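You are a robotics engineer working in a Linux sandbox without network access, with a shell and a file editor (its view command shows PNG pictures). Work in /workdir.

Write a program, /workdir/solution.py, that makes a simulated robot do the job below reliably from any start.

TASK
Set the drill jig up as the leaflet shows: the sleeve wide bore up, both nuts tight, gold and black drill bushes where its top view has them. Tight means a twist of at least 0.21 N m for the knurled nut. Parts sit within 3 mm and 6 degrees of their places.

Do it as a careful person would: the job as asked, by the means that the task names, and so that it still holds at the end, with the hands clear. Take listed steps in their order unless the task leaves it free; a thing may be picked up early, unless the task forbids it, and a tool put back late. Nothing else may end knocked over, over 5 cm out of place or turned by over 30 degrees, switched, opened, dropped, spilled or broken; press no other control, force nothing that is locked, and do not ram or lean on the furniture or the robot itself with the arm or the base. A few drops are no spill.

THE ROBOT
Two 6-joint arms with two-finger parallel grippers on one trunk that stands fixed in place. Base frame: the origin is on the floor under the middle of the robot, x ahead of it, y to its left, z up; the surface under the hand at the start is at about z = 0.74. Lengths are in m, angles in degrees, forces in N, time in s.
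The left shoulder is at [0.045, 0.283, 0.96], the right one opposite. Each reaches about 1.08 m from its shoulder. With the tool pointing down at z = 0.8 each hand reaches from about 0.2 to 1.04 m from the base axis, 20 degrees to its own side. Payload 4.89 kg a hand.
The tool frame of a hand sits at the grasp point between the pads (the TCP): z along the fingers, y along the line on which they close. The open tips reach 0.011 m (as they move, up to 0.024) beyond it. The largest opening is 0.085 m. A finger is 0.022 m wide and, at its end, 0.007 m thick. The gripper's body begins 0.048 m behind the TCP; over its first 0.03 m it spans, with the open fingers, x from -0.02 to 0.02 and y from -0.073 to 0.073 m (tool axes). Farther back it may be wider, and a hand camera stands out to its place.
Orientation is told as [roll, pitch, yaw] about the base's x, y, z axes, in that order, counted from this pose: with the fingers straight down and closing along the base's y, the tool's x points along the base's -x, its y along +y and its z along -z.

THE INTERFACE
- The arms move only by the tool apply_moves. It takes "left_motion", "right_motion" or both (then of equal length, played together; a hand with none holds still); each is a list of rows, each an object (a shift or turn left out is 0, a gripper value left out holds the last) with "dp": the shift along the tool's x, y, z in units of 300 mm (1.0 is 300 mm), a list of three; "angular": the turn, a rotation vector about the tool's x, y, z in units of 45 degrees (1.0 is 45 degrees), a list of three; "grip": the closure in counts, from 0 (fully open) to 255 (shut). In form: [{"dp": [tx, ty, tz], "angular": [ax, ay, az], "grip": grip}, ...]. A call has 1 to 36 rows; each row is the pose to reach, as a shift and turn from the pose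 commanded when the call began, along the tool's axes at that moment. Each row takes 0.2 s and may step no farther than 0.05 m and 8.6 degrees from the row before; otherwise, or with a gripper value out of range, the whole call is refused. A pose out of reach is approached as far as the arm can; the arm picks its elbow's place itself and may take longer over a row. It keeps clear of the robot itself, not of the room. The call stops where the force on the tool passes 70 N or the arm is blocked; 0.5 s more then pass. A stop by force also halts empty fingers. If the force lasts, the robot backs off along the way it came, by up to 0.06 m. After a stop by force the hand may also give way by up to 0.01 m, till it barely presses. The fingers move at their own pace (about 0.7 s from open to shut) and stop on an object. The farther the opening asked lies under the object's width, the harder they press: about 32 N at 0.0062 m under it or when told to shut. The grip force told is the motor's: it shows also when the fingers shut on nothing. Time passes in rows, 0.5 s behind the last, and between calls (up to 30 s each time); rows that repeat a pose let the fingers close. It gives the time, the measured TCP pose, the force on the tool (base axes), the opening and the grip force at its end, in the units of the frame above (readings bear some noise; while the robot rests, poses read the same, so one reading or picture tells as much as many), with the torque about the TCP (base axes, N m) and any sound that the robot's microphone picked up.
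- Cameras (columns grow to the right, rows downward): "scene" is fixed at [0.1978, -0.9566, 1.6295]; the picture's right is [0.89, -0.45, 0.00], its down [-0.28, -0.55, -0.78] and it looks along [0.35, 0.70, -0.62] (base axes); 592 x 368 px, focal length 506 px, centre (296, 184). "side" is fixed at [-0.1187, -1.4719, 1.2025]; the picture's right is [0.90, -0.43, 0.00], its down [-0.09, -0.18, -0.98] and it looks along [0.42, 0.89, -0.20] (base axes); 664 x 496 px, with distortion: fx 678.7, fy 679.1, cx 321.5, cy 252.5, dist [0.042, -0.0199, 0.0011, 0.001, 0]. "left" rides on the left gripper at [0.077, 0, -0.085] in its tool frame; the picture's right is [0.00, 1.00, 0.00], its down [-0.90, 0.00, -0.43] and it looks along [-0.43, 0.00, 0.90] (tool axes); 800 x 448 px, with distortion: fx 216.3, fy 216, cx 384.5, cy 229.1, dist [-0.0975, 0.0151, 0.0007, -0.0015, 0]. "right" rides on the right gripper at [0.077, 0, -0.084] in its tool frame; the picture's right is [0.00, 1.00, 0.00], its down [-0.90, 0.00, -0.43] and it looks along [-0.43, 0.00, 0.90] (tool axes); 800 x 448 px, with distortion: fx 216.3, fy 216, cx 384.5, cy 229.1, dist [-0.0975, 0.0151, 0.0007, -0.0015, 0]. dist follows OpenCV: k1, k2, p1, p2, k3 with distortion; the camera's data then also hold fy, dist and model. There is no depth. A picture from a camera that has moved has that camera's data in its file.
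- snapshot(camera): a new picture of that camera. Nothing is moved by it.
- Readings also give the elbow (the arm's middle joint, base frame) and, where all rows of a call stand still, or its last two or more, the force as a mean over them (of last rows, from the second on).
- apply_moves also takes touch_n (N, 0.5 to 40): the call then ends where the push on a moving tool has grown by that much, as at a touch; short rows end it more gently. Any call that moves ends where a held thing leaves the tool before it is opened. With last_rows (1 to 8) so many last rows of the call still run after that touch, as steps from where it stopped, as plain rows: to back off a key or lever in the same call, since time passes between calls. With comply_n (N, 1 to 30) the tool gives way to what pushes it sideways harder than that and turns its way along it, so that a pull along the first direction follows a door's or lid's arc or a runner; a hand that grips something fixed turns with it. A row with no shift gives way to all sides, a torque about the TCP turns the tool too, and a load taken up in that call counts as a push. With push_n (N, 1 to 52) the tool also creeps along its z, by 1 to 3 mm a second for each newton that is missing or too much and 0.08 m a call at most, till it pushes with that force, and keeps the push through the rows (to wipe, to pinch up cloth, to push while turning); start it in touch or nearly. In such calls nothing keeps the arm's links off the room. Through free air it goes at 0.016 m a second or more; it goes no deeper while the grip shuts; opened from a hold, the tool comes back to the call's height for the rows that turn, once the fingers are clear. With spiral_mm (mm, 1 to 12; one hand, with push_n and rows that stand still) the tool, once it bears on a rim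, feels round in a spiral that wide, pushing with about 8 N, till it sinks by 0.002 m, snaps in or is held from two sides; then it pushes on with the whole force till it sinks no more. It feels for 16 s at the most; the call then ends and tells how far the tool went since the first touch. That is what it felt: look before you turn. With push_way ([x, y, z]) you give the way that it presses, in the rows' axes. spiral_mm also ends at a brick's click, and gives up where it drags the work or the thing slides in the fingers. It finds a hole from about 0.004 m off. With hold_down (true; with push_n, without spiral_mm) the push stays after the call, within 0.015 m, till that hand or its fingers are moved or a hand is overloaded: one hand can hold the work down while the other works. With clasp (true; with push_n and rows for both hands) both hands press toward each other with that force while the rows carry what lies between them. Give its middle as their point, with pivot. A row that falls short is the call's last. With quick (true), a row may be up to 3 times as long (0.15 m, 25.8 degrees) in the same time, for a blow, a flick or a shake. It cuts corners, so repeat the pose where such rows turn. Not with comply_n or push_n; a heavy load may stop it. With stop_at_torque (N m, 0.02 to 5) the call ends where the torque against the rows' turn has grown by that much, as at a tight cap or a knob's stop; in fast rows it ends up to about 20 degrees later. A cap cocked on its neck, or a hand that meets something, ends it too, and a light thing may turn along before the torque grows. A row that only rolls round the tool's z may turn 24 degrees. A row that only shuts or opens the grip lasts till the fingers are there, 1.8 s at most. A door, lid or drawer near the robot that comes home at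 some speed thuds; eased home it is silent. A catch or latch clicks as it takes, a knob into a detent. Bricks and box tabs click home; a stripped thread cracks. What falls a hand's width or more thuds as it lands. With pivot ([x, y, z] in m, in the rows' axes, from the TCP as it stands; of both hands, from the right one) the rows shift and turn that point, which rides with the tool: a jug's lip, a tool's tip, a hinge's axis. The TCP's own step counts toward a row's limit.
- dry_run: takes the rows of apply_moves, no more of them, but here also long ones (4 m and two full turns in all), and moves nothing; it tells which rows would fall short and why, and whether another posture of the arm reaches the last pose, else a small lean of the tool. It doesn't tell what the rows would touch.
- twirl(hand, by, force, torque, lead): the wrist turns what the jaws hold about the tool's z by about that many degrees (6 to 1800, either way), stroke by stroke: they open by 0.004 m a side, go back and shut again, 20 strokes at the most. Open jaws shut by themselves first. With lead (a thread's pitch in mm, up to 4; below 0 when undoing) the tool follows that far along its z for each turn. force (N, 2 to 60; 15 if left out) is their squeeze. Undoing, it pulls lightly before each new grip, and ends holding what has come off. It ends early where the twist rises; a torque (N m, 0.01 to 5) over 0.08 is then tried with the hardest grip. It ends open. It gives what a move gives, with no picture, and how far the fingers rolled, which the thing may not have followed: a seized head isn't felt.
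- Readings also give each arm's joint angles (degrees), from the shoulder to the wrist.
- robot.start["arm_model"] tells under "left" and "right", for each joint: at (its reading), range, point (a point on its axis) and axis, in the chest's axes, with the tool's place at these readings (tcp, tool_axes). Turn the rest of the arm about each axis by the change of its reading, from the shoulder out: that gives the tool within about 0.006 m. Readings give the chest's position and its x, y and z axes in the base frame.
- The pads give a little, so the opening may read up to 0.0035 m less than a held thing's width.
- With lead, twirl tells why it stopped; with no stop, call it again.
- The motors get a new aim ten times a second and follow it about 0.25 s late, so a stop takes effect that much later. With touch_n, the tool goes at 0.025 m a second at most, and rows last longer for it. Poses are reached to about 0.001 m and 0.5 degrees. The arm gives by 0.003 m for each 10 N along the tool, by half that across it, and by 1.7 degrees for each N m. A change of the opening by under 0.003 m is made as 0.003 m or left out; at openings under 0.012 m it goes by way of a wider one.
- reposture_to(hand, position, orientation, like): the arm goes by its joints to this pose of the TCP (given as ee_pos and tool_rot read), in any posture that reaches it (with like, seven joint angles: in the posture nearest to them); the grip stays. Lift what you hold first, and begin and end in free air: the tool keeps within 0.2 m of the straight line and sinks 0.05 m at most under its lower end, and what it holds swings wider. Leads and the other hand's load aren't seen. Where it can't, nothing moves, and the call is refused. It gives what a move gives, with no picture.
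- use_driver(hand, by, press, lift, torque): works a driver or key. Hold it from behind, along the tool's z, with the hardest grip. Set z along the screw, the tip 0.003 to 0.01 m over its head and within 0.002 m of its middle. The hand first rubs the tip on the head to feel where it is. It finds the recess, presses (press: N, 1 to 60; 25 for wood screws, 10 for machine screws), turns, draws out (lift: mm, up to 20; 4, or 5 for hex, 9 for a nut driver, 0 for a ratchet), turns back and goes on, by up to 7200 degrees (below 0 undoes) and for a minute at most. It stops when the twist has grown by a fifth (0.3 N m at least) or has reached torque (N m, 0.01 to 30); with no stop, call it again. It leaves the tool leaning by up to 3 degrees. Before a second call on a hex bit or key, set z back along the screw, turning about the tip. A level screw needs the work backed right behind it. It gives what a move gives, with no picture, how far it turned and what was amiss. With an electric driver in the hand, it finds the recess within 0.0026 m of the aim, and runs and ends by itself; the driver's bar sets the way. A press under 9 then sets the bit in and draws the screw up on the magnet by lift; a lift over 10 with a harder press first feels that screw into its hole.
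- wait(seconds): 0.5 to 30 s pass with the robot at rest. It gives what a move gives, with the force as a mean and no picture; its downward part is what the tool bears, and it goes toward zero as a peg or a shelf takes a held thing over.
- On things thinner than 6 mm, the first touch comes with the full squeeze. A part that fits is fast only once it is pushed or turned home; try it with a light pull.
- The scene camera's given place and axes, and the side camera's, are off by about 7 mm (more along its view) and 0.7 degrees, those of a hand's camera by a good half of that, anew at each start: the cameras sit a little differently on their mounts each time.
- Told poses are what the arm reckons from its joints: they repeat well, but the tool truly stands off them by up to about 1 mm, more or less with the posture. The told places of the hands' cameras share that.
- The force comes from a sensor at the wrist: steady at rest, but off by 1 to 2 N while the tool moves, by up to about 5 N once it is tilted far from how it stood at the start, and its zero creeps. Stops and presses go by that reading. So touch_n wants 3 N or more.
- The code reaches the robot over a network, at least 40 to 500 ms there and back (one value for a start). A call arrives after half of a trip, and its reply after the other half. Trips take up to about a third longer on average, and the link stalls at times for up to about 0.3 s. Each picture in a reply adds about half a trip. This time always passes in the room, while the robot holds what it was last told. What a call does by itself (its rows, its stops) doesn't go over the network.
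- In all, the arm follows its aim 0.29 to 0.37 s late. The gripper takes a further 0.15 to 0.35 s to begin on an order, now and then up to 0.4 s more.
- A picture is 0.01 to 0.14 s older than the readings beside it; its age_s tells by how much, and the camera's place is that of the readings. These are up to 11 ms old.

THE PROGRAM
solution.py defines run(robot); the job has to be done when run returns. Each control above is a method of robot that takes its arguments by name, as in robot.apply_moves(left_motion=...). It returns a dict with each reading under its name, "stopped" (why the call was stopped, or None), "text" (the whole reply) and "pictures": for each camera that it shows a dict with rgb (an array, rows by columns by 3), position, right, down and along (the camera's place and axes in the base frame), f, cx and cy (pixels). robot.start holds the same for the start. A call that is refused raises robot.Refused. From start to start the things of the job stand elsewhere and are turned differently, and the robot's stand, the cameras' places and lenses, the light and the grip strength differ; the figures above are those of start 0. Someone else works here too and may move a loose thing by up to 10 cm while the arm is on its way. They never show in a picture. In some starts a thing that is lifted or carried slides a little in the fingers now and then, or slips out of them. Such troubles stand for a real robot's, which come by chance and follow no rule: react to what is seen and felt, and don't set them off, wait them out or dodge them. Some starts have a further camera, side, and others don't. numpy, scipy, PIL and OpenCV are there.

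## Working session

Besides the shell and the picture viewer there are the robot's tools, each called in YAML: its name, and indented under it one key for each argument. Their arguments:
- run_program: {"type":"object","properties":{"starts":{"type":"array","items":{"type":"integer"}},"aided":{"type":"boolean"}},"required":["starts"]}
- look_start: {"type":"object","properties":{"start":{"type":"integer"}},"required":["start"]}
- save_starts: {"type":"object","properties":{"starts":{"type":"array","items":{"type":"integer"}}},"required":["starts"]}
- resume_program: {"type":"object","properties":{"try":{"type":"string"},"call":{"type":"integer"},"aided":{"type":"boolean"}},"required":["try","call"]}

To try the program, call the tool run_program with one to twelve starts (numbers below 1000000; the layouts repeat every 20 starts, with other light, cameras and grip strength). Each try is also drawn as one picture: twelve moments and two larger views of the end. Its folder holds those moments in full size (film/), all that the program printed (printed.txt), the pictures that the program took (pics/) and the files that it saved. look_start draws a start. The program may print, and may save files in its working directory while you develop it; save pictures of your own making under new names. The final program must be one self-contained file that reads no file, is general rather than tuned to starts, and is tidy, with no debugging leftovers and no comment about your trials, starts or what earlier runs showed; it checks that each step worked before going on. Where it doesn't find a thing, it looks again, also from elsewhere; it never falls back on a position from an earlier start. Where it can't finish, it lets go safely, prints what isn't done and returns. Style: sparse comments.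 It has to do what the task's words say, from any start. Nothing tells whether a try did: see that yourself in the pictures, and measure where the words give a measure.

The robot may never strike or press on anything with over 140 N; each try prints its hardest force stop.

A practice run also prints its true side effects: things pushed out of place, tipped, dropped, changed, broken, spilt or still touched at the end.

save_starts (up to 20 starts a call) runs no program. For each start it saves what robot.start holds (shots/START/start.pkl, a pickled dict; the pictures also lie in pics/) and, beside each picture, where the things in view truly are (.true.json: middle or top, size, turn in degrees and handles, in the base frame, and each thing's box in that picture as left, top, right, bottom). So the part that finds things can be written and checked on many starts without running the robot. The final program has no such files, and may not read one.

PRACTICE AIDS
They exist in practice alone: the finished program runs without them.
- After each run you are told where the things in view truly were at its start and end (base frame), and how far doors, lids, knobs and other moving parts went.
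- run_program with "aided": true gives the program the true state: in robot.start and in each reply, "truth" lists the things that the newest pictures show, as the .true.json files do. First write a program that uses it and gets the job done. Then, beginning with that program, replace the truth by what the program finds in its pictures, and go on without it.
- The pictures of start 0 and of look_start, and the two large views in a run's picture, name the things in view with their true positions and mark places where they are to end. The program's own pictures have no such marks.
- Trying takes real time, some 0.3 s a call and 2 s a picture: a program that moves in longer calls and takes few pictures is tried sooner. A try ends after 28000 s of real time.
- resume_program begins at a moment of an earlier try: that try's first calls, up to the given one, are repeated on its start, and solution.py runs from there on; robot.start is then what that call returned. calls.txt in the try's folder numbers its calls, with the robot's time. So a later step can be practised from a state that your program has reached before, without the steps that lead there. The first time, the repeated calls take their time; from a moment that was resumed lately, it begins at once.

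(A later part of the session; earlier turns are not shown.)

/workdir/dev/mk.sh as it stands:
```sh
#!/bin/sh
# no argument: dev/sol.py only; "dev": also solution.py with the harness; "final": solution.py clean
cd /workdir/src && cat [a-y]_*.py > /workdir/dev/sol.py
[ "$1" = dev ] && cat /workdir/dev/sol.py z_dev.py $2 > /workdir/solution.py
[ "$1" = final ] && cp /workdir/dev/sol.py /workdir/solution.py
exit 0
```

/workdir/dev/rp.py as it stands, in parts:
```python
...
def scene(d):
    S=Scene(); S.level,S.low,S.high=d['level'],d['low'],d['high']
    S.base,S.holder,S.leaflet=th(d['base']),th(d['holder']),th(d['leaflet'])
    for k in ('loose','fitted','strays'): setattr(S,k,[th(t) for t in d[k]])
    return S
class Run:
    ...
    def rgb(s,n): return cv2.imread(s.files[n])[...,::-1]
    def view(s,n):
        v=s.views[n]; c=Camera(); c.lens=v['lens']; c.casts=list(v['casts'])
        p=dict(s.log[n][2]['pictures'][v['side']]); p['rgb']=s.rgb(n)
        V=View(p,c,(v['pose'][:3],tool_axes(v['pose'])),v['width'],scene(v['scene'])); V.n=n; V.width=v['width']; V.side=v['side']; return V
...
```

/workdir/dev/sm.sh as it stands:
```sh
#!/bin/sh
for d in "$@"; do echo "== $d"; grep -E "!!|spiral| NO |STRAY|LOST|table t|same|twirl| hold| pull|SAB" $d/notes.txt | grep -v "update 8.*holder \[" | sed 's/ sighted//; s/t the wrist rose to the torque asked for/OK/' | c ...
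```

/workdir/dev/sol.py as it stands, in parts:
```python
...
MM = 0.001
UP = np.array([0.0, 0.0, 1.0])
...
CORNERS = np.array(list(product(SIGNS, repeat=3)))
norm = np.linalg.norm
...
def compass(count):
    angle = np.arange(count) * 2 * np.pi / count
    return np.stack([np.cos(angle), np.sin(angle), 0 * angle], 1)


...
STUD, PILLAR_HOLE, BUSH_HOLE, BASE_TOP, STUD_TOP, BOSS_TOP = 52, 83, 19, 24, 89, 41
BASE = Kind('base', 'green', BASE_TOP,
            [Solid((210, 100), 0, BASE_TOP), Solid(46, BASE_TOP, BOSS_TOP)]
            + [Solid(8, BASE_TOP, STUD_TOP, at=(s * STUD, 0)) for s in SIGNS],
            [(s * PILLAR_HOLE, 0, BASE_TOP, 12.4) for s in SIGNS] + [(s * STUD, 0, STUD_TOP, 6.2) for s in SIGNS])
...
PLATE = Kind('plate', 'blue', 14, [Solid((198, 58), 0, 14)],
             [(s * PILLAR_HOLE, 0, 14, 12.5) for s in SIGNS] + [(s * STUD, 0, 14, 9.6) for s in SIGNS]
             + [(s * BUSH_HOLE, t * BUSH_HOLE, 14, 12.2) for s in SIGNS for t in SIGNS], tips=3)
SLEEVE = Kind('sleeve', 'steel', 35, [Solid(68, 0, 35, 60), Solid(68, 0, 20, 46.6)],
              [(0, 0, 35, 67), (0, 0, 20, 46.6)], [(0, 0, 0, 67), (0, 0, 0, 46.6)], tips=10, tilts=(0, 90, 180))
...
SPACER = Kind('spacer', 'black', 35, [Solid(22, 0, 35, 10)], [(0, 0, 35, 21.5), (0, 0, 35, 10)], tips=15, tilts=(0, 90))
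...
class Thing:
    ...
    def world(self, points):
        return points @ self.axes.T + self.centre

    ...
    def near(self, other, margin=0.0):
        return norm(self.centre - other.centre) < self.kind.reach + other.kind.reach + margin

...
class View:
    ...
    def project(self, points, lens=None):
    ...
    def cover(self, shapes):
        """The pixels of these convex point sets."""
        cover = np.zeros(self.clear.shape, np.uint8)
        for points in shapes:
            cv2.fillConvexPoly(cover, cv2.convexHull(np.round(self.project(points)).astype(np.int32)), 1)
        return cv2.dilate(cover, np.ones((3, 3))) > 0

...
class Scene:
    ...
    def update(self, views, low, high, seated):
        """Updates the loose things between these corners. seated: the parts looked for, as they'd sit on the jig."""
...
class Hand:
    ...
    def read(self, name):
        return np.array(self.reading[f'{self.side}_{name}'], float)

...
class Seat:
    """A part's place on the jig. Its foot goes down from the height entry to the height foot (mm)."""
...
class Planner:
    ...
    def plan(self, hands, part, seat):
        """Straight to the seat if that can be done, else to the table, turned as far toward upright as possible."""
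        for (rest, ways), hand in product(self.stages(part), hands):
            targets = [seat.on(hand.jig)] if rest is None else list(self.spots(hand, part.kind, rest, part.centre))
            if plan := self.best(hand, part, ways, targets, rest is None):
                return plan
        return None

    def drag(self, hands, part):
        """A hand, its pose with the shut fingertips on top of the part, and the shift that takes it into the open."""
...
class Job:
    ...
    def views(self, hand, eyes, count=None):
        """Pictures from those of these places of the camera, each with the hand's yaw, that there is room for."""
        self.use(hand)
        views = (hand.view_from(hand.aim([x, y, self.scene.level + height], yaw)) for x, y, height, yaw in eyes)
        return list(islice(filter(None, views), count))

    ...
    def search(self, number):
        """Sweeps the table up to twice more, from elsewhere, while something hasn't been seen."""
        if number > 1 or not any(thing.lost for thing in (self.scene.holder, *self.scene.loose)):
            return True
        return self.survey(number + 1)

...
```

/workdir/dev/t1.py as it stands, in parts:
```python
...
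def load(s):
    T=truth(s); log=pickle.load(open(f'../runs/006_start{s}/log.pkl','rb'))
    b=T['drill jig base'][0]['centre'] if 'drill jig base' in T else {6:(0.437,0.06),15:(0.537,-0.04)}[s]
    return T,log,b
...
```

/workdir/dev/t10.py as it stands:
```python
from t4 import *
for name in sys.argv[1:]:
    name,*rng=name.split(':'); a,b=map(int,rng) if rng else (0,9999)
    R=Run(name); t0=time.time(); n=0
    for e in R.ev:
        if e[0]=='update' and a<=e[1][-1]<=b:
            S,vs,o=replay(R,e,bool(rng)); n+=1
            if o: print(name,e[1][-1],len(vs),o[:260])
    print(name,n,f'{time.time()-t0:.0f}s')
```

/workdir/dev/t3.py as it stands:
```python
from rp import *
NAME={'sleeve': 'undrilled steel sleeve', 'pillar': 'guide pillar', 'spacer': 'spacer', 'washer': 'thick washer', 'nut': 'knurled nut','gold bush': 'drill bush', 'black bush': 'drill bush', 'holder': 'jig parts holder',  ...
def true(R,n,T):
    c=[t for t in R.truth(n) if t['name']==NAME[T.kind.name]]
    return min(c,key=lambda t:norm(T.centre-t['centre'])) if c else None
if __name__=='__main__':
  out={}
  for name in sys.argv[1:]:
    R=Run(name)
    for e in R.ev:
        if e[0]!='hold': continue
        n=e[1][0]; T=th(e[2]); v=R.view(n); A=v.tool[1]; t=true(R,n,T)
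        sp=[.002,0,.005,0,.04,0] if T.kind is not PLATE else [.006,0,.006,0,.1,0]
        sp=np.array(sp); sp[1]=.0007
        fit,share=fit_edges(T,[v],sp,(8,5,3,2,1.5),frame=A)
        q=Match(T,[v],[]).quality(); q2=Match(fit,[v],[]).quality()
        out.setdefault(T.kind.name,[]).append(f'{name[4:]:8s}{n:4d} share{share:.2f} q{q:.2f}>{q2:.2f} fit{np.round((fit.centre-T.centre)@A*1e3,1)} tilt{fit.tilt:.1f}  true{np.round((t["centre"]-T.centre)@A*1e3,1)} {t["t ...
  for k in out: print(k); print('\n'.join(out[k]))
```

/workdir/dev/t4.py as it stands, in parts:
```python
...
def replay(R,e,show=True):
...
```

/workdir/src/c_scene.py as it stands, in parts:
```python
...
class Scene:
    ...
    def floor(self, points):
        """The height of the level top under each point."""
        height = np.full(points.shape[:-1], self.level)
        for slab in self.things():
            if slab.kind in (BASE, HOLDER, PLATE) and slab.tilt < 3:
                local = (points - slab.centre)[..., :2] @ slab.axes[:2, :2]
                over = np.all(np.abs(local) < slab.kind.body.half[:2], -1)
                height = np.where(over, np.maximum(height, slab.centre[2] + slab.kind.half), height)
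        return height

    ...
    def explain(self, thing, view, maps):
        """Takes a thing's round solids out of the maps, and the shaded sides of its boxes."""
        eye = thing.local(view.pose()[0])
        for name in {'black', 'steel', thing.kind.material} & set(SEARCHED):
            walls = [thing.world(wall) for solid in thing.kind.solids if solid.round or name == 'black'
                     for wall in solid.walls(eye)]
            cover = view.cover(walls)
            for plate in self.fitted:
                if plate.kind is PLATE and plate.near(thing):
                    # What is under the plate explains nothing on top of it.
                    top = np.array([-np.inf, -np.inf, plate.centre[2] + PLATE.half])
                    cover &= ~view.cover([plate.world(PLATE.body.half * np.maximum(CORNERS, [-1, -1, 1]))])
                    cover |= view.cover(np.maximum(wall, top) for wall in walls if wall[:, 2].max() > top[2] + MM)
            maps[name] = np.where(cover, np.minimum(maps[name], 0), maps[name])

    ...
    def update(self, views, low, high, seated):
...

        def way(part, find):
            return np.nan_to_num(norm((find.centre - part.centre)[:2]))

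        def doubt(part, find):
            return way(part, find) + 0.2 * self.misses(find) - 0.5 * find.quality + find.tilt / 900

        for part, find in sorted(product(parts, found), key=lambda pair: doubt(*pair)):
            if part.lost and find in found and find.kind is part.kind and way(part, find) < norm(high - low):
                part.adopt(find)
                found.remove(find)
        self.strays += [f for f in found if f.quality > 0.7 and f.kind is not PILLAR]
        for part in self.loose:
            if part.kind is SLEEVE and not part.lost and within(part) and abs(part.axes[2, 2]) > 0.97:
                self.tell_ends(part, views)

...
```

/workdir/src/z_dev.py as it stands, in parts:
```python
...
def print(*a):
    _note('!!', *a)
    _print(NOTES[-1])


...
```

```bash
cd /workdir; W=190 dev/sm.sh runs/015_start114 | tail -22; W=190 dev/sm.sh runs/015_start107 | sed -n '/^#5[2-9][0-9]/,$p' | head -60
```

```text
== runs/015_start114
#70 153s SAB sleeve [476.5, 30.6, 864.7]
#72 157s !! Trying again: the sleeve slipped from the fingers.
#82 172s PLAN sleeve q0.91 err[-0.1, -0.3, 1.1] tilt24/21 left [3.9, 0.0, 12.2] [0.0, 16.3, -46.5] [0.0, 40.0, -30.0] table t0
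#84 182s  sleeve same err[-0.1, -0.3, 1.1] tilt24/21
#132 269s SAB pillar [464.5, -139.0, 822.3]
#134 272s !! Trying again: the pillar slipped from the fingers.
#195 383s SAB spacer [499.7, 2.9, 864.6]
#197 386s !! Trying again: the spacer slipped from the fingers.
#225 434s update 8 20.7s spacer LOST
#265 533s update 8 19.6s spacer LOST
#283 586s update 8 8.1s spacer LOST
#301 625s update 8 8.2s spacer LOST
#319 666s update 8 20.1s spacer LOST
#337 720s update 8 8.9s spacer LOST
#337 720s !! Not done, because a spacer is not to be found. Still to fit: spacer, plate, washer, washer, nut, nut, black bush, gold bush, gold bush, black bush.
#528 1838s !! The nut took a twist of 0.34 N m.
#528 1838s  pull 30.5 0 -1 15 22 25 31 33 -1
#529 1840s  twirl
#543 1872s SAB black bush [668.8, -61.0, 844.1]
#545 1875s !! Trying again: the black bush slipped from the fingers.
#569 1922s update 6 18.0s black bush [1.0, 0.402, 0.749] t74 q0.41 STRAY nut [1.009, 0.363, 0.753]
#575 1956s update 2 0.3s  STRAY nut [1.009, 0.363, 0.753]
#584 1974s SAB black bush [778.6, -256.1, 805.0]
#586 1978s !! Trying again: the black bush slipped from the fingers.
#595 1992s update 3 0.6s black bush [0.779, -0.256, 0.753] t0 q0.88 STRAY nut [1.009, 0.363, 0.753]
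#606 2020s  insert touch[0.2, -0.0, 13.8] spiral[-1.2, 1.6, 0.3]
#613 2030s update 2 0.4s  STRAY nut [1.009, 0.363, 0.753]
#623 2050s SAB gold bush [624.1, -37.1, 844.9]
#625 2053s !! Trying again: the gold bush slipped from the fingers.
#636 2069s update 3 2.4s gold bush [0.624, 0.047, 0.749] t92 q0.98 STRAY nut [1.009, 0.363, 0.753]
#646 2090s update 3 2.2s  STRAY nut [1.009, 0.363, 0.753]
#646 2090s PLAN gold bush q1.00 err[-0.5, -0.3, -0.5] tilt90/90 left [-7.5, 0.0, 21.0] [-0.0, 0.0, 16.8] [0.0, 0.0, 30.0] table t90
#648 2098s  gold bush same err[-0.5, -0.3, -0.5] tilt90/90
#662 2127s update 2 0.4s  STRAY nut [1.009, 0.363, 0.753]
#662 2127s !! FORCED DRAG gold bush err[0.2, -0.4, -0.0] tilt0/0
#670 2149s update 2 1.3s gold bush [0.864, 0.017, 0.753] t0 q0.98 STRAY nut [1.009, 0.363, 0.753]
#678 2165s SAB gold bush [838.4, 12.7, 805.1]
#680 2168s !! Trying again: the gold bush slipped from the fingers.
#689 2184s update 3 0.4s gold bush [0.862, 0.004, 0.749] t90 q0.96 STRAY nut [1.009, 0.363, 0.753]
#689 2184s PLAN gold bush q0.96 err[0.2, -0.2, -0.5] tilt90/90 left [4.2, 0.0, 21.4] [-0.0, 0.0, -21.1] [-0.0, 0.0, -30.0] table t90
#692 2190s  gold bush same err[0.2, -0.2, -0.5] tilt90/90
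#710 2224s update 3 3.4s  STRAY nut [1.009, 0.363, 0.753]
#710 2224s PLAN gold bush q0.96 err[-0.8, 0.1, 0.5] tilt90/90 left [1.1, 0.0, 25.3] [-0.0, 40.3, -59.0] [0.0, -50.0, -45.0] table t0
#712 2232s  gold bush same err[-0.8, 0.1, 0.5] tilt90/90
#729 2266s update 3 1.7s  STRAY nut [1.009, 0.363, 0.753]
#729 2266s PLAN gold bush q0.95 err[-1.2, -0.9, -0.0] tilt90/90 left [1.1, 0.0, 25.3] [-0.0, 39.7, -27.1] [0.0, -50.0, -30.0] table t0
#731 2272s  gold bush same err[-1.2, -0.9, -0.0] tilt90/90
#746 2303s update 2 0.3s  STRAY nut [1.009, 0.363, 0.753]
#765 2341s update 2 0.3s  STRAY nut [1.009, 0.363, 0.753]
#784 2380s !! Trying again: there is no room for a close look.
#787 2387s !! Trying again: there is no room for a close look.
#797 2401s !! DRAG black bush err[333.0, 409.3, -62.5] tilt90/0
#797 2401s !! Trying again: there is no room to get at the black bush.
#800 2427s !! Trying again: there is no room for a close look.
#806 2435s !! DRAG black bush err[333.3, 409.7, -62.5] tilt90/0
#806 2435s !! Trying again: there is no room to get at the black bush.
#825 2489s update 7 2.7s black bush LOST
#841 2526s update 7 2.6s black bush LOST
#859 2585s !! Trying again: there is no room for a close look.
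#862 2592s !! Trying again: there is no room for a close look.
#866 2598s !! Trying again: there is no room for a close look.
#869 2604s !! Trying again: there is no room for a close look.
#875 2613s !! DRAG black bush err[323.5, 450.4, -62.5] tilt90/0
#875 2613s !! Trying again: there is no room to get at the black bush.
#880 2633s !! Trying again: there is no room for a close look.
#883 2640s !! Trying again: there is no room for a close look.
#887 2646s !! Trying again: there is no room for a close look.
#890 2652s !! Trying again: there is no room for a close look.
#898 2663s !! DRAG black bush err[323.5, 447.4, -62.5] tilt90/0
#898 2663s !! Trying again: there is no room to get at the black bush.
#917 2722s update 7 2.5s black bush LOST
#931 2756s update 6 14.0s black bush [1.0, 0.402, 0.749] t74 q0.43 STRAY nut [1.008, 0.363, 0.753]
#931 2756s !! Trying again: there is no room for a close look.
#933 2773s !! Trying again: there is no room for a close look.
#943 2788s !! DRAG black bush err[333.3, 409.6, -62.5] tilt90/0
```

```bash
cd /workdir/dev; python3 - <<'E'
from t3 import *
for name,a,b in (('015_start107',546,570),('015_start107',790,800),('015_start114',197,208)):
    R=Run(name)
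    print([ (n,np.round(v['pose'][:3],2).tolist()) for n,v in R.views.items() if a<=n<=b])
    S=scene(R.views[max(n for n in R.views if n<=b)]['scene']); print(S.low,S.high,S.leaflet.centre)
E
ls ../runs/015_start107/film | head -20; cat mont.py
```

```text
[(550, [0.67, 0.02, 0.9]), (552, [0.74, -0.1, 0.9]), (554, [0.63, -0.08, 0.9]), (557, [0.66, -0.16, 0.93]), (559, [0.66, -0.39, 0.94]), (561, [0.9, -0.39, 0.94]), (565, [0.66, 0.14, 0.94]), (567, [0.66, 0.37, 0.94]), (569, [0.9, 0.37, 0.94])]
[ 0.45133791 -0.64069606] [1.04733791 0.55530394] [ 0.91219453 -0.12469606  0.73995437]
[(791, [0.91, 0.28, 0.86]), (793, [0.89, 0.37, 0.86]), (795, [0.86, 0.35, 0.85]), (797, [0.91, 0.22, 0.85])]
[ 0.45133791 -0.64069606] [1.04733791 0.55530394] [ 0.91219453 -0.12469606  0.73995437]
[(202, [0.5, 0.08, 0.86]), (204, [0.57, -0.04, 0.85]), (206, [0.46, -0.02, 0.86])]
[ 0.24704215 -0.59018595] [0.84704215 0.60581405] [ 0.71355814 -0.03418595  0.73997718]
00_0s.png
01_60s.png
02_117s.png
03_235s.png
04_368s.png
05_575s.png
06_931s.png
07_1149s.png
08_1454s.png
09_1986s.png
10_2458s.png
11_3011s.png
import sys,cv2,numpy as np
# mont.py out cols scale rot files...
out,cols,scale,rot=sys.argv[1],int(sys.argv[2]),float(sys.argv[3]),int(sys.argv[4])
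ims=[]
for f in sys.argv[5:]:
    im=cv2.imread(f)
    if rot: im=cv2.rotate(im,cv2.ROTATE_180)
    im=cv2.resize(im,None,fx=scale,fy=scale,interpolation=cv2.INTER_CUBIC if scale>1 else cv2.INTER_AREA)
    cv2.putText(im,f.split('/')[-1] if 'shots' not in f else f,(5,15),0,0.5,(0,255,255),1)
    ims.append(im)
h=max(i.shape[0] for i in ims); w=max(i.shape[1] for i in ims)
rows=-(-len(ims)//cols)
W=np.zeros((rows*h,cols*w,3),np.uint8)
for i,im in enumerate(ims): W[i//cols*h:i//cols*h+im.shape[0],i%cols*w:i%cols*w+im.shape[1]]=im
cv2.imwrite(out,W)
```

```bash
cd /workdir/dev; python3 rp.py 015_start107 2 0.8 569 793; cp m.png m1.png; python3 rp.py 015_start114 2 0.8 202 204; python3 -c "
import cv2,numpy as np
cv2.imwrite('m.png',np.vstack([cv2.imread('m1.png'),cv2.imread('m.png')]))"
```

```text
(no output)
```

View /workdir/dev/m.png

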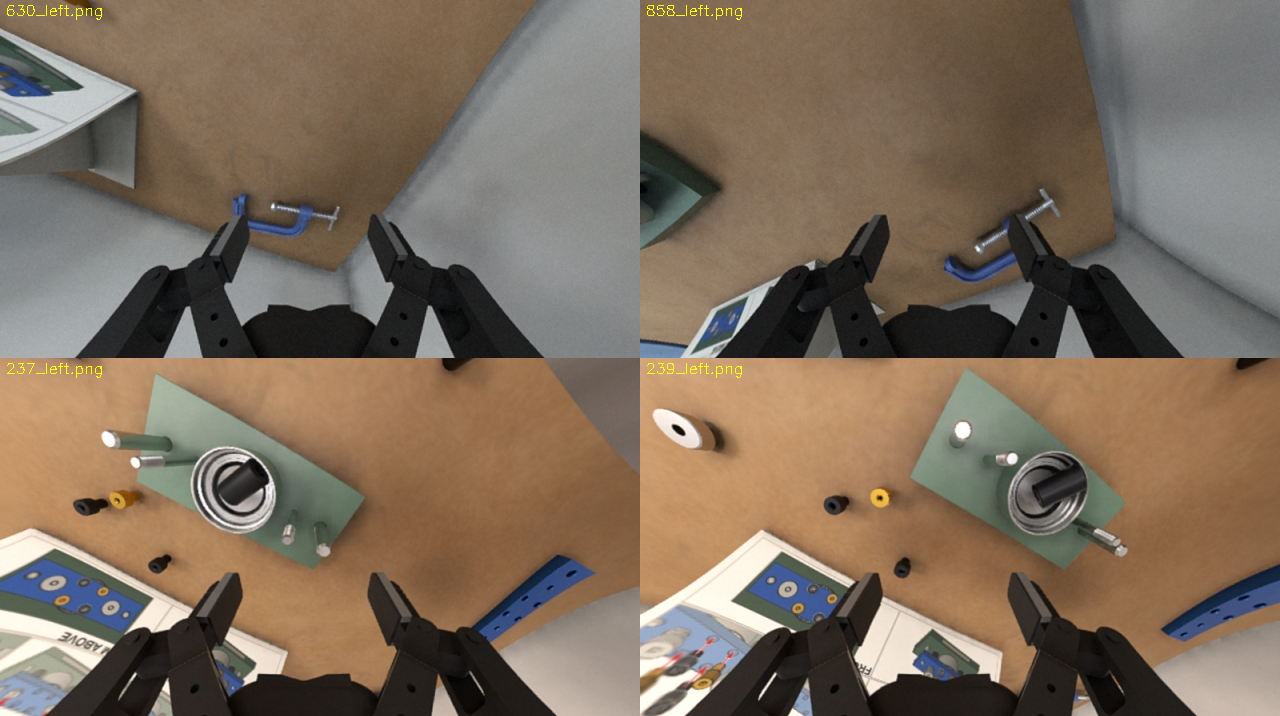

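```bash
cd /workdir; python3 - <<'E'
def sub(f, a, b):
    s=open(f).read(); assert s.count(a)==1,(f,a,s.count(a)); open(f,'w').write(s.replace(a,b))
sub('src/c_scene.py','''        height = np.full(points.shape[:-1], self.level)
''','''        height = self.level + BOSS_TOP * MM * (norm((points - self.base.centre)[..., :2], axis=-1) < 0.023)
''')
sub('src/c_scene.py','''            for plate in self.fitted:
                if plate.kind is PLATE and plate.near(thing):
                    # What is under the plate explains nothing on top of it.
                    top = np.array([-np.inf, -np.inf, plate.centre[2] + PLATE.half])
                    cover &= ~view.cover([plate.world(PLATE.body.half * np.maximum(CORNERS, [-1, -1, 1]))])
''','''            for part in self.fitted:
                # Parts may fall into the sleeve or onto the plate, where what lies lower explains nothing.
                if part.kind is SLEEVE and thing.kind in (BASE, SLEEVE) and name == 'black':
                    cover &= ~view.cover([part.world(SLEEVE.body.bore * compass(20) + SLEEVE.half * UP)])
                elif part.kind is PLATE and part.near(thing):
                    top = np.array([-np.inf, -np.inf, part.centre[2] + PLATE.half])
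                    cover &= ~view.cover([part.world(PLATE.body.half * np.maximum(CORNERS, [-1, -1, 1]))])
''')
E
dev/mk.sh; cd dev; python3 t10.py 015_start114:100:240 | cut -c1-250; grep -h PLAN ../runs/01[2-5]_*/notes.txt | awk '{for(i=1;i<=NF;i++) if($i ~ /^q[0-9]/) print $i, $0}' | sort | head -24 | cut -c1-110
```

```text
015_start114 122 2  | pillar 1.0mm t0/0 q0.91 | pillar 1.1mm t0/0 q0.94 | washer 1.4mm t0/0 q0.98 | washer 1.2mm t0/0 q0.95
015_start114 143 3  | pillar 0.2mm t0/0 q0.80 | pillar 1.2mm t0/0 q0.87 | gold bush 0.7mm t0/0 q0.96
015_start114 162 2  | pillar 1.0mm t0/0 q0.97 | washer 1.4mm t0/0 q0.98 | washer 0.9mm t0/0 q1.00
015_start114 185 2  | spacer 0.6mm t0/0 q0.87
015_start114 206 3  | spacer 28.8mm t90/80 q0.55 | gold bush 1.7mm t0/0 q0.95 STRAY black bush [0.477 0.021 0.79 ] STRAY black bush [0.469 0.006 0.79 ]
015_start114 225 8  | spacer 5.2mm t90/80 q0.95 | spacer 0.6mm t0/0 q0.86 | plate 0.5mm t0/0 q0.00 | washer 1.4mm t0/0 q0.98 | washer 0.8mm t0/0 q0.97 | nut 0.9mm t0/0 q0.97 | nut 1.6mm t0/0 q0.95 | black bush 0.4mm t0/0 q0.73 | gold bush 1.4mm t0/0 
015_start114 231 2  | spacer LOST | spacer 1.2mm t0/0 q0.90
015_start114 7 67s
q0.00 #199 406s PLAN plate q0.00 err[0.2, 0.1, -0.2] tilt0/0 left [0.0, 0.0, 15.5] [0.0, 0.0, 18.6] [0.0, 0.0,
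q0.00 #204 389s PLAN plate q0.00 err[0.2, 0.2, -0.2] tilt0/0 left [0.0, 0.0, 18.7] [0.0, 0.0, 90.0] seat
q0.00 #206 406s PLAN plate q0.00 err[-0.2, -0.6, -0.2] tilt0/0 left [0.0, 0.0, 15.5] [0.0, 0.0, 29.0] [0.0, 0.
q0.00 #215 452s PLAN plate q0.00 err[-0.6, 0.2, -0.4] tilt0/0 left [0.0, 0.0, 15.5] [0.0, 0.0, 4.9] [0.0, 0.0,
q0.00 #215 452s PLAN plate q0.00 err[0.7, 0.2, -0.1] tilt0/0 left [0.0, 0.0, 15.5] [0.0, 0.0, 83.3] [0.0, 0.0,
q0.00 #218 435s PLAN plate q0.00 err[0.6, 0.3, -0.2] tilt0/0 left [0.0, 0.0, 15.5] [0.0, 0.0, 39.9] [0.0, 0.0,
q0.00 #227 438s PLAN plate q0.00 err[-0.5, -0.5, -0.2] tilt0/0 left [0.0, 0.0, 15.5] [0.0, 0.0, 47.0] [0.0, 0.
q0.00 #240 493s PLAN plate q0.00 err[-0.2, -0.1, -0.3] tilt0/0 left [0.0, 0.0, 15.5] [0.0, 0.0, -27.6] [0.0, 0
q0.00 #242 575s PLAN plate q0.00 err[-1.0, -1.0, 0.0] tilt0/0 left [0.0, 0.0, -59.2] [0.0, 0.0, -90.0] seat
q0.00 #244 495s PLAN plate q0.00 err[-1.3, -0.7, -0.1] tilt0/0 left [0.0, 0.0, 15.5] [0.0, 0.0, -26.8] [0.0, 0
q0.00 #246 505s PLAN plate q0.00 err[-0.5, 0.6, -0.3] tilt0/0 left [0.0, 0.0, 2.1] [0.0, 0.0, 90.0] seat
q0.00 #260 514s PLAN plate q0.00 err[0.1, -0.4, -0.2] tilt0/0 left [0.0, 0.0, 15.5] [0.0, 0.0, 4.9] [0.0, 0.0,
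q0.00 #260 612s PLAN plate q0.00 err[-0.6, -0.5, -0.0] tilt0/0 left [0.0, 0.0, 15.5] [0.0, 0.0, 80.8] [0.0, 0.
q0.00 #264 556s PLAN plate q0.00 err[0.1, 0.1, -0.3] tilt0/0 left [0.0, 0.0, 15.5] [0.0, 0.0, -79.6] [0.0, 0.0
q0.00 #282 707s PLAN plate q0.00 err[-0.0, -0.6, -0.4] tilt0/0 left [0.0, 0.0, 15.5] [0.0, 0.0, -79.7] [0.0, 0
q0.00 #295 641s PLAN plate q0.00 err[-1.4, 0.2, -0.7] tilt0/0 left [0.0, 0.0, 15.5] [0.0, 0.0, -55.8] [0.0, 0.
q0.00 #304 752s PLAN plate q0.00 err[-0.6, -0.6, -0.4] tilt0/0 left [0.0, 0.0, 15.5] [0.0, 0.0, -83.3] [0.0, 0
q0.00 #316 678s PLAN plate q0.00 err[-1.3, 0.4, -0.7] tilt0/0 left [0.0, 0.0, 15.5] [0.0, 0.0, -67.2] [0.0, 0.
q0.00 #355 899s PLAN plate q0.00  left [0.0, 0.0, 15.5] [0.0, 0.0, 34.4] [0.0, 0.0, 89.9] seat
q0.00 #480 1114s PLAN plate q0.00 err[-0.2, -0.1, -0.0] tilt0/0 left [0.0, 0.0, 15.5] [0.0, 0.0, -49.2] [0.0, 
q0.00 #499 1149s PLAN plate q0.00 err[-0.5, -0.2, -0.3] tilt12/12 left [0.0, 0.0, 15.5] [-4.2, -10.8, -67.6] [
q0.34 #405 741s PLAN nut q0.34 err[1.1, -2.0, 1.8] tilt90/51 left [-0.0, 40.0, 56.5] [0.0, 40.0, 60.0] table t
q0.41 #395 724s PLAN nut q0.41 err[1.5, -2.0, 1.8] tilt90/51 left [-0.0, 40.0, 52.2] [0.0, 40.0, 30.0] table t
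q0.45 #336 612s PLAN nut q0.45 err[-1.3, 3.6, -2.7] tilt0/32 right [0.0, 0.0, -60.0] [0.0, 0.0, -59.9] seat
```

```bash
cd /workdir/dev; grep -h PLAN ../runs/01[3-5]_*/notes.txt | grep -v plate | awk '{for(i=1;i<=NF;i++) if($i ~ /^q[0-9]/) print $i, $0}' | sort | head -8 | cut -c1-110; cat t12.py; V=1 python3 t12.py 015_start114 206 spacer | cut -c1-160 | head -50
```

```text
q0.61 #195 505s PLAN pillar q0.61 err[-0.6, -1.7, -0.4] tilt0/0 left [0.0, 0.0, 36.5] [0.0, 0.0, 45.0] [0.0, 0
q0.68 #166 409s PLAN pillar q0.68 err[-0.2, -1.2, 0.1] tilt0/0 right [0.0, 0.0, 36.5] [0.0, 0.0, -45.0] [0.0, 
q0.69 #189 463s PLAN pillar q0.69 err[285.9, -198.3, 4.1] tilt0/90 right [-9.1, 0.0, 25.1] [0.0, 50.0, -75.0] 
q0.69 #210 514s PLAN pillar q0.69 err[285.9, -198.3, 4.1] tilt0/90 right [9.1, 0.0, 25.1] [-0.0, -50.0, 75.0] 
q0.73 #554 1255s PLAN washer q0.73 err[1.4, 1.2, -0.0] tilt0/180 right [0.0, 0.0, 23.0] [0.0, 0.0, -90.0] [0.0
q0.75 #348 835s PLAN pillar q0.75 err[0.9, -0.9, 2.0] tilt90/94 right [9.1, 0.0, 32.1] [-0.0, 40.0, -87.0] [0.
q0.76 #76 200s PLAN sleeve q0.76 err[0.6, -0.2, -0.4] tilt90/90 left [3.9, 0.0, 14.6] [-0.0, 50.0, 53.4] [0.0,
q0.76 #77 175s PLAN pillar q0.76 err[-0.8, 0.4, -0.1] tilt0/0 right [0.0, 0.0, 36.5] [0.0, 0.0, -60.0] [0.0, 0
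from t4 import *
import sol
R=Run(sys.argv[1]); n=int(sys.argv[2]); kn=sys.argv[3]
old=Scan.accept
def acc(s,free,held,least):
    if least>0.4:
        for m in sorted([m for m in free if m.thing.kind.name==kn],key=lambda m:-s.evidence(m))[:int(sys.argv[4]) if len(sys.argv)>4 else 8]:
            print(np.round(m.thing.centre,4),f't{m.thing.tilt:.0f} ev{m.evidence([m.thing],s.maps)[0]:.0f} ex{m.explained(s.maps):.0f} q{m.quality(s.maps):.2f} share {fit_edges(m.thing,s.views,ON_TOP/8,(6,4,2,1.5))[1]:.2f} {fit_edges(m.thing,s.views,ON_TOP,(6,4,2,1.5))[1]:.2f}')
    return old(s,free,held,least)
Scan.accept=acc
import os
if os.environ.get("V"):
    oh=Scan.steady
    def st(s,t):
        r=oh(s,t); m=Match(t,s.views,s.known)
        if t.kind.name==kn: print("   ",np.round(t.centre,4),f"t{t.tilt:.0f} y{np.degrees(np.arctan2(t.axes[1,2],t.axes[0,2])):.0f} ex{s.evidence(m):.0f} q{m.quality(s.maps):.2f} sh{s.on_edges(t)[1]:.2f}",r)
        return r
    Scan.steady=st
for e in R.ev:
    if e[0]=='update' and e[1][-1]==n: print(replay(R,e)[2]); print([(np.round(t['centre'],4).tolist(),t['tilt']) for t in R.truth(n) if t['name']==NAME[kn]])
[0.48   0.0104 0.792 ] t90 ev989 ex1496 q1.00 share 0.34 0.32
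[0.4781 0.0112 0.7964] t74 ev896 ex1585 q1.00 share 0.22 0.34
[0.4786 0.0108 0.8005] t51 ev506 ex1391 q0.99 share 0.21 0.38
[0.4802 0.0097 0.7985] t0 ev384 ex1257 q0.85 share 0.24 0.21
[0.4726 0.0087 0.8016] t35 ev413 ex1259 q0.99 share 0.28 0.28
[0.48   0.0203 0.7846] t35 ev393 ex992 q1.00 share 0.18 0.14
[ 0.4924 -0.0013  0.8012] t20 ev355 ex923 q0.80 share 0.18 0.26
[0.4801 0.0185 0.8012] t20 ev344 ex911 q0.76 share 0.27 0.28
    [0.477  0.0145 0.792 ] t90 y-33 ex1541 q1.00 sh0.34 True
    [0.48   0.0104 0.792 ] t90 y-45 ex1496 q1.00 sh0.34 True
    [0.477  0.0127 0.792 ] t90 y-34 ex1480 q1.00 sh0.30 True
    [0.4781 0.0112 0.7964] t74 y144 ex1458 q1.00 sh0.22 True
    [0.475  0.0139 0.7964] t74 y148 ex1369 q0.99 sh0.34 True
    [0.4765 0.0148 0.8013] t73 y152 ex1294 q0.91 sh0.48 False
    [0.4785 0.0074 0.792 ] t90 y22 ex1341 q0.93 sh0.00 True
    [0.4786 0.0108 0.8005] t51 y143 ex1280 q0.99 sh0.21 True
    [0.4752 0.0136 0.8005] t51 y145 ex1258 q0.97 sh0.36 True
    [0.4774 0.0157 0.8002] t51 y159 ex1198 q0.98 sh0.25 True
    [0.4802 0.0097 0.7985] t0 y0 ex1257 q0.85 sh0.24 True
    [0.4766 0.0085 0.7985] t0 y0 ex1246 q0.84 sh0.19 True
    [0.4726 0.0087 0.8016] t35 y96 ex1158 q0.99 sh0.28 True
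    [0.4723 0.0085 0.8016] t35 y95 ex1148 q0.99 sh0.28 True
    [0.4732 0.0072 0.804 ] t39 y100 ex1099 q0.83 sh0.33 True
    [0.5032 0.005  0.792 ] t90 y69 ex652 q0.55 sh0.00 True
    [ 0.4939 -0.007   0.792 ] t90 y37 ex629 q0.55 sh0.00 True
    [ 0.5025 -0.0013  0.792 ] t90 y-96 ex591 q0.53 sh0.33 True
    [ 0.4954 -0.0043  0.792 ] t90 y-8 ex575 q0.61 sh0.00 True
    [0.4942 0.0017 0.7985] t0 y0 ex425 q0.59 sh0.28 True
    [ 0.4726 -0.0018  0.792 ] t90 y-29 ex407 q0.55 sh0.33 True
    [0.4704 0.0042 0.792 ] t90 y-46 ex367 q0.47 sh0.27 True
    [0.47   0.0042 0.792 ] t90 y-79 ex358 q0.48 sh0.14 True
    [0.477  0.0142 0.7985] t0 y0 ex801 q0.78 sh0.24 True
    [ 4.734e-01 -3.000e-04  7.920e-01] t90 y-45 ex804 q0.73 sh0.38 True
    [0.4696 0.0042 0.792 ] t90 y-43 ex763 q0.79 sh0.32 True
    [ 0.4734 -0.0041  0.7985] t0 y0 ex673 q0.55 sh0.25 True
 | spacer 28.8mm t90/80 q0.55 | gold bush 1.7mm t0/0 q0.95 STRAY black bush [0.477 0.021 0.79 ] STRAY black bush [0.469 0.006 0.79 ]
[([0.476, 0.014, 0.795], 80), ([0.288, 0.116, 0.757], 0)]
```

```bash
cd /workdir/dev; cat crop.py; cat > t15.py <<'E'
from t3 import *
out=[]
for name,ns,p in (('015_start114',(202,204,206,217),(0.487,0.01,0.79)),('015_start103',None,(0.487,0.01,0.79)),('015_start105',None,(0.637,0.01,0.79)),('015_start101',None,(0.637,-0.04,0.79))):
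    R=Run(name)
    if not ns:
        ns=[n for n,v in R.views.items() if [t[0] for t in v['scene']['fitted']][:1]==['sleeve'] and len(v['scene']['fitted'])<5 and norm(v['pose'][:2]-p[:2])<0.13 and v['width']>0.08][:4]
    row=[]
    for n in ns:
        v=R.view(n); c=v.project(np.array(p)).astype(int)
        sl=np.s_[max(c[1]-60,0):max(c[1]-60,0)+120,max(c[0]-60,0):max(c[0]-60,0)+120]
        a=v.rgb[sl][...,::-1]; 
        b=np.dstack([(v.maps['black'][sl]+1)*127]*3); c=np.dstack([(v.maps['steel'][sl]+1)*127]*3)
        row.append(np.hstack([a,b,c]))
    row+= [row[0]*0]*(4-len(row))
    out.append(np.hstack(row))
cv2.imwrite('m.png',np.vstack(out).astype(np.uint8))
E
python3 t15.py
```

```text
from t4 import *
R=Run(sys.argv[1]); P=np.array(eval(sys.argv[2])); k=float(sys.argv[3]); mat=sys.argv[4]
ns=[n for e in R.ev if e[0]=='update' and e[1][-1] in map(int,sys.argv[5:]) for n in e[1]]
S=scene([e for e in R.ev if e[0]=='update' and e[1][-1]==int(sys.argv[5])][0][5])
out=[]; size=min(300,1600//len(ns))
for n in ns:
    v=R.view(n); c=v.project(P); M=np.array([[k,0,size/2-k*c[0]],[0,k,size/2-k*c[1]]])
    a=cv2.warpAffine(v.rgb,M,(size,size),flags=cv2.INTER_CUBIC).clip(0,255).astype(np.uint8); a[size//2-1:size//2+1,size//2-1:size//2+1]=(255,0,0)
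    m=S.unexplained(v,[t for t in S.things(S.leaflet) if norm(t.centre-P)>.04])[mat]
    b=cv2.warpAffine(m*127+128,M,(size,size)).clip(0,255).astype(np.uint8)
    out.append(np.vstack([a,np.dstack([b]*3)]))
cv2.imwrite(os.environ.get('O','m.png'),np.hstack(out)[...,::-1])Traceback (most recent call last):
  File "/workdir/dev/t15.py", line 9, in <module>
    v=R.view(n); c=v.project(np.array(p)).astype(int)
  File "/workdir/dev/rp.py", line 21, in view
    v=s.views[n]; c=Camera(); c.lens=v['lens']; c.casts=list(v['casts'])
      ~~~~~~~^^^
KeyError: 217
```

View /workdir/dev/m.png

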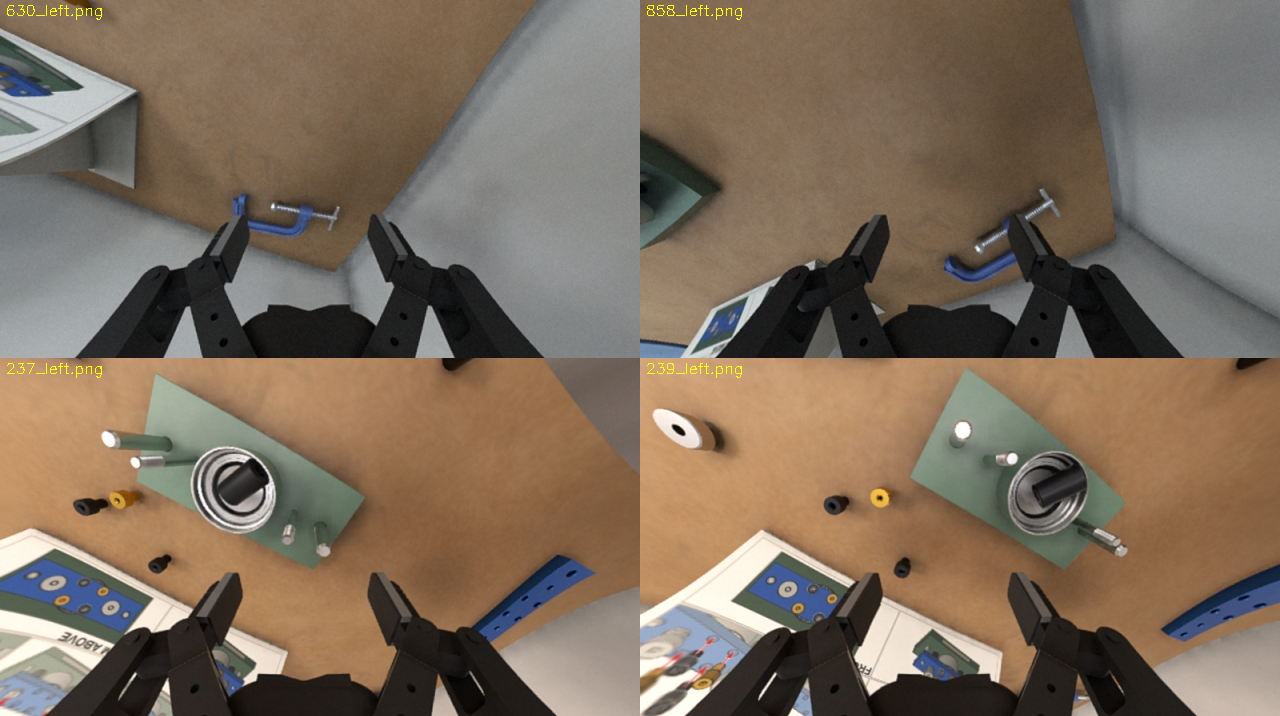

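```bash
cd /workdir/dev; sed -i 's/(202,204,206,217)/(202,204,206)/' t15.py; python3 t15.py
```

```text
(no output)
```

View /workdir/dev/m.png

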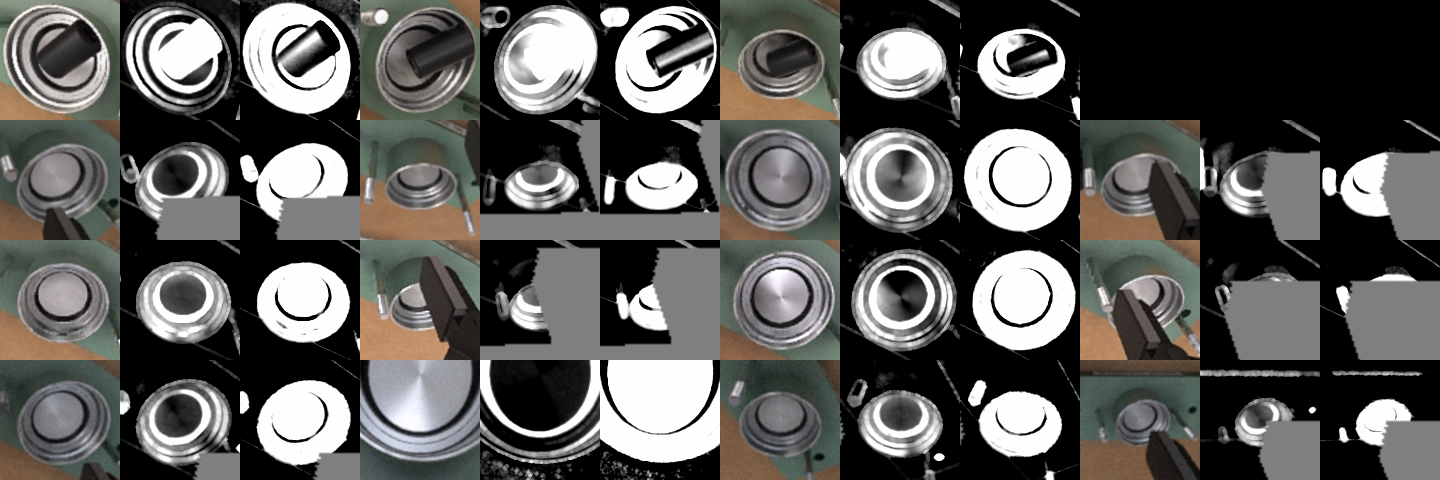

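```bash
cd /workdir; python3 - <<'E'
def sub(f, a, b):
    s=open(f).read(); assert s.count(a)==1,(f,a,s.count(a)); open(f,'w').write(s.replace(a,b))
sub('src/c_scene.py','''            cover = view.cover(walls)
            for part in self.fitted:
                # Parts may fall into the sleeve or onto the plate, where what lies lower explains nothing.
                if part.kind is SLEEVE and thing.kind in (BASE, SLEEVE) and name == 'black':
                    cover &= ~view.cover([part.world(SLEEVE.body.bore * compass(20) + SLEEVE.half * UP)])
''','''            cover, limit = view.cover(walls), 0
            for part in self.fitted:
                # Parts may fall into the sleeve or onto the plate, where what lies lower explains nothing.
                if part.kind is SLEEVE and thing.kind in (BASE, SLEEVE) and name == 'black':
                    mouth = view.cover([part.world(SLEEVE.body.bore * compass(20) + SLEEVE.half * UP)])
                    limit = -view.maps['steel'] * mouth
''')
sub('src/c_scene.py','''np.minimum(maps[name], 0), maps[name])''','''np.minimum(maps[name], limit), maps[name])''')
sub('src/c_scene.py','''            if part.lost and find in found and find.kind is part.kind and way(part, find) < norm(high - low):
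''','''            reach = norm(high - low) if find.quality > 0.5 else 0.2
            if part.lost and find in found and find.kind is part.kind and way(part, find) < reach:
''')
E
dev/mk.sh; cd dev; (python3 t10.py 015_start101 015_start103 015_start107 > /tmp/r1.txt 2>&1 &) ; python3 t10.py 015_start114:200:231 015_start105 | cut -c1-250; sleep 100; cut -c1-200 /tmp/r1.txt
```

```text
015_start114 206 3  | spacer 3.4mm t90/80 q1.00 | gold bush 1.7mm t0/0 q0.95
015_start114 225 8  | spacer 5.4mm t90/80 q0.92 | spacer 0.6mm t0/0 q0.86 | plate 0.5mm t0/0 q0.00 | washer 1.4mm t0/0 q0.98 | washer 0.8mm t0/0 q0.97 | nut 0.9mm t0/0 q0.97 | nut 1.6mm t0/0 q0.95 | black bush 0.4mm t0/0 q0.73 | gold bush 1.4mm t0/0 
015_start114 231 2  | spacer LOST | spacer 1.2mm t0/0 q0.90
015_start114 3 34s
015_start105 143 3  | pillar 2.6mm t90/90 q0.78
015_start105 280 2  | washer ?
015_start105 392 3  STRAY spacer [ 0.603 -0.054  0.781]
015_start105 398 3  STRAY spacer [ 0.603 -0.054  0.781]
015_start105 419 3  STRAY spacer [ 0.603 -0.054  0.781]
015_start105 439 2  STRAY spacer [ 0.603 -0.054  0.781]
015_start105 540 2  | gold bush ? | gold bush ? | black bush ?
015_start105 562 3  | gold bush ? | gold bush ? | black bush ?
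015_start105 584 3  | gold bush ? | gold bush ? | black bush ?
015_start105 603 2  | black bush ? | black bush ?
015_start105 645 3  | gold bush LOST
015_start105 747 2  | black bush 0.8mm t76/90 q0.95
015_start105 38 111s
```

```bash
cd /workdir/dev; cut -c1-200 /tmp/r1.txt; cat > t16.py <<'E'
from t4 import *
R=Run('015_start114')
e=[e for e in R.ev if e[0]=='update' and e[1][-1]==206][0]
S,vs,o=replay(R,e)
class Rb: start=R.log[0][2]
hands=[Hand(Rb,s,S) for s in ('left','right')]
for h in hands: h.jig=S.base
part=[p for p in S.loose if p.kind is SPACER and p.tilt>30][0]
P=Planner(S)
for k in range(4):
    p=P.plan(hands,part,Seat(SPACER,STUD,0,BASE_TOP,STUD_TOP))
    print(p and (p.hand.side,np.round(p.pick,3),p.opening,p.hold.centre,p.target.tilt))
    if not p: print(P.drag(hands,part)); break
    P.failed+= [p.pick]*2
E
python3 t16.py
```

```text
('left', array([ 4.8500e-01,  8.0000e-03,  8.1300e-01, -0.0000e+00,  0.0000e+00,
       -3.7838e+01]), np.float64(0.027999999999999997), array([0.01225   , 0.        , 0.02123635]), np.float64(90.0))
('left', array([ 4.7800e-01,  1.3000e-02,  8.1500e-01,  0.0000e+00, -2.0000e+01,
       -3.7838e+01]), np.float64(0.027999999999999997), array([0.01151123, 0.        , 0.02004661]), np.float64(90.0))
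('right', array([4.85000e-01, 8.00000e-03, 8.13000e-01, 0.00000e+00, 0.00000e+00,
       1.42162e+02]), np.float64(0.027999999999999997), array([-0.01225   ,  0.        ,  0.02123635]), np.float64(90.0))
('right', array([4.78000e-01, 1.30000e-02, 8.15000e-01, 0.00000e+00, 2.00000e+01,
       1.42162e+02]), np.float64(0.027999999999999997), array([-0.01151123,  0.        ,  0.02004661]), np.float64(90.0))
```

```bash
cd /workdir/dev; sleep 45; cut -c1-200 /tmp/r1.txt; python3 - <<'E'
import pickle,glob,collections,re
c=collections.Counter(); mx={}
for f in sorted(glob.glob('/workdir/runs/01[2-5]_*/log.pkl')):
    d=pickle.load(open(f,'rb'))
    for name,kw,r in d['log']:
        for l in r.get('text','').split('\n'):
            if re.search('sound|heard|thud|click|crack',l,re.I): c[(name,re.sub(r'[\d.]+','#',l)[:100])]+=1
print(*c.most_common(20),sep='\n')
E
awk 'length>120{print FILENAME": "FNR}' /workdir/src/[a-y]*.py; python3 -m pyflakes sol.py 2>&1 | head
```

```text
(('apply_moves', 'heard: thud'), 16)
(('apply_moves', 'heard: thud, thud, thud'), 1)
python3.13: No module named pyflakes
```

```bash
cd /workdir/dev; cat > unused.py <<'E'
import ast,re,collections
src=open('/workdir/dev/sol.py').read(); t=ast.parse(src)
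defs=set(); uses=collections.Counter()
for n in ast.walk(t):
    if isinstance(n,(ast.FunctionDef,ast.ClassDef)): defs.add(n.name)
    if isinstance(n,ast.alias): defs.add((n.asname or n.name))
    if isinstance(n,ast.Name): (uses.update([n.id]) if isinstance(n.ctx,ast.Load) else defs.add(n.id))
    if isinstance(n,ast.Attribute): (uses.update([n.attr]) if isinstance(n.ctx,ast.Load) else defs.add(n.attr))
print('unused',[d for d in defs if not uses[d]])
for f in ast.walk(t):
    if isinstance(f,ast.FunctionDef):
        L={n.id for n in ast.walk(f) if isinstance(n,ast.Name) and isinstance(n.ctx,ast.Load)}
        S={n.id for n in ast.walk(f) if isinstance(n,ast.Name) and isinstance(n.ctx,ast.Store)}|{a.arg for a in f.args.args}
        if S-L-{'_','self'}: print(f.name,S-L-{'_','self'})
print(len(src.split('\n')),'lines')
E
python3 unused.py; sleep 120; cut -c1-200 /tmp/r1.txt; ps aux | grep t10 | head -3
```

```text
unused ['_', '__init__']
1736 lines
agent    12438  0.0  0.0   4320  2632 ?        S    10:15   0:00 grep t10
```

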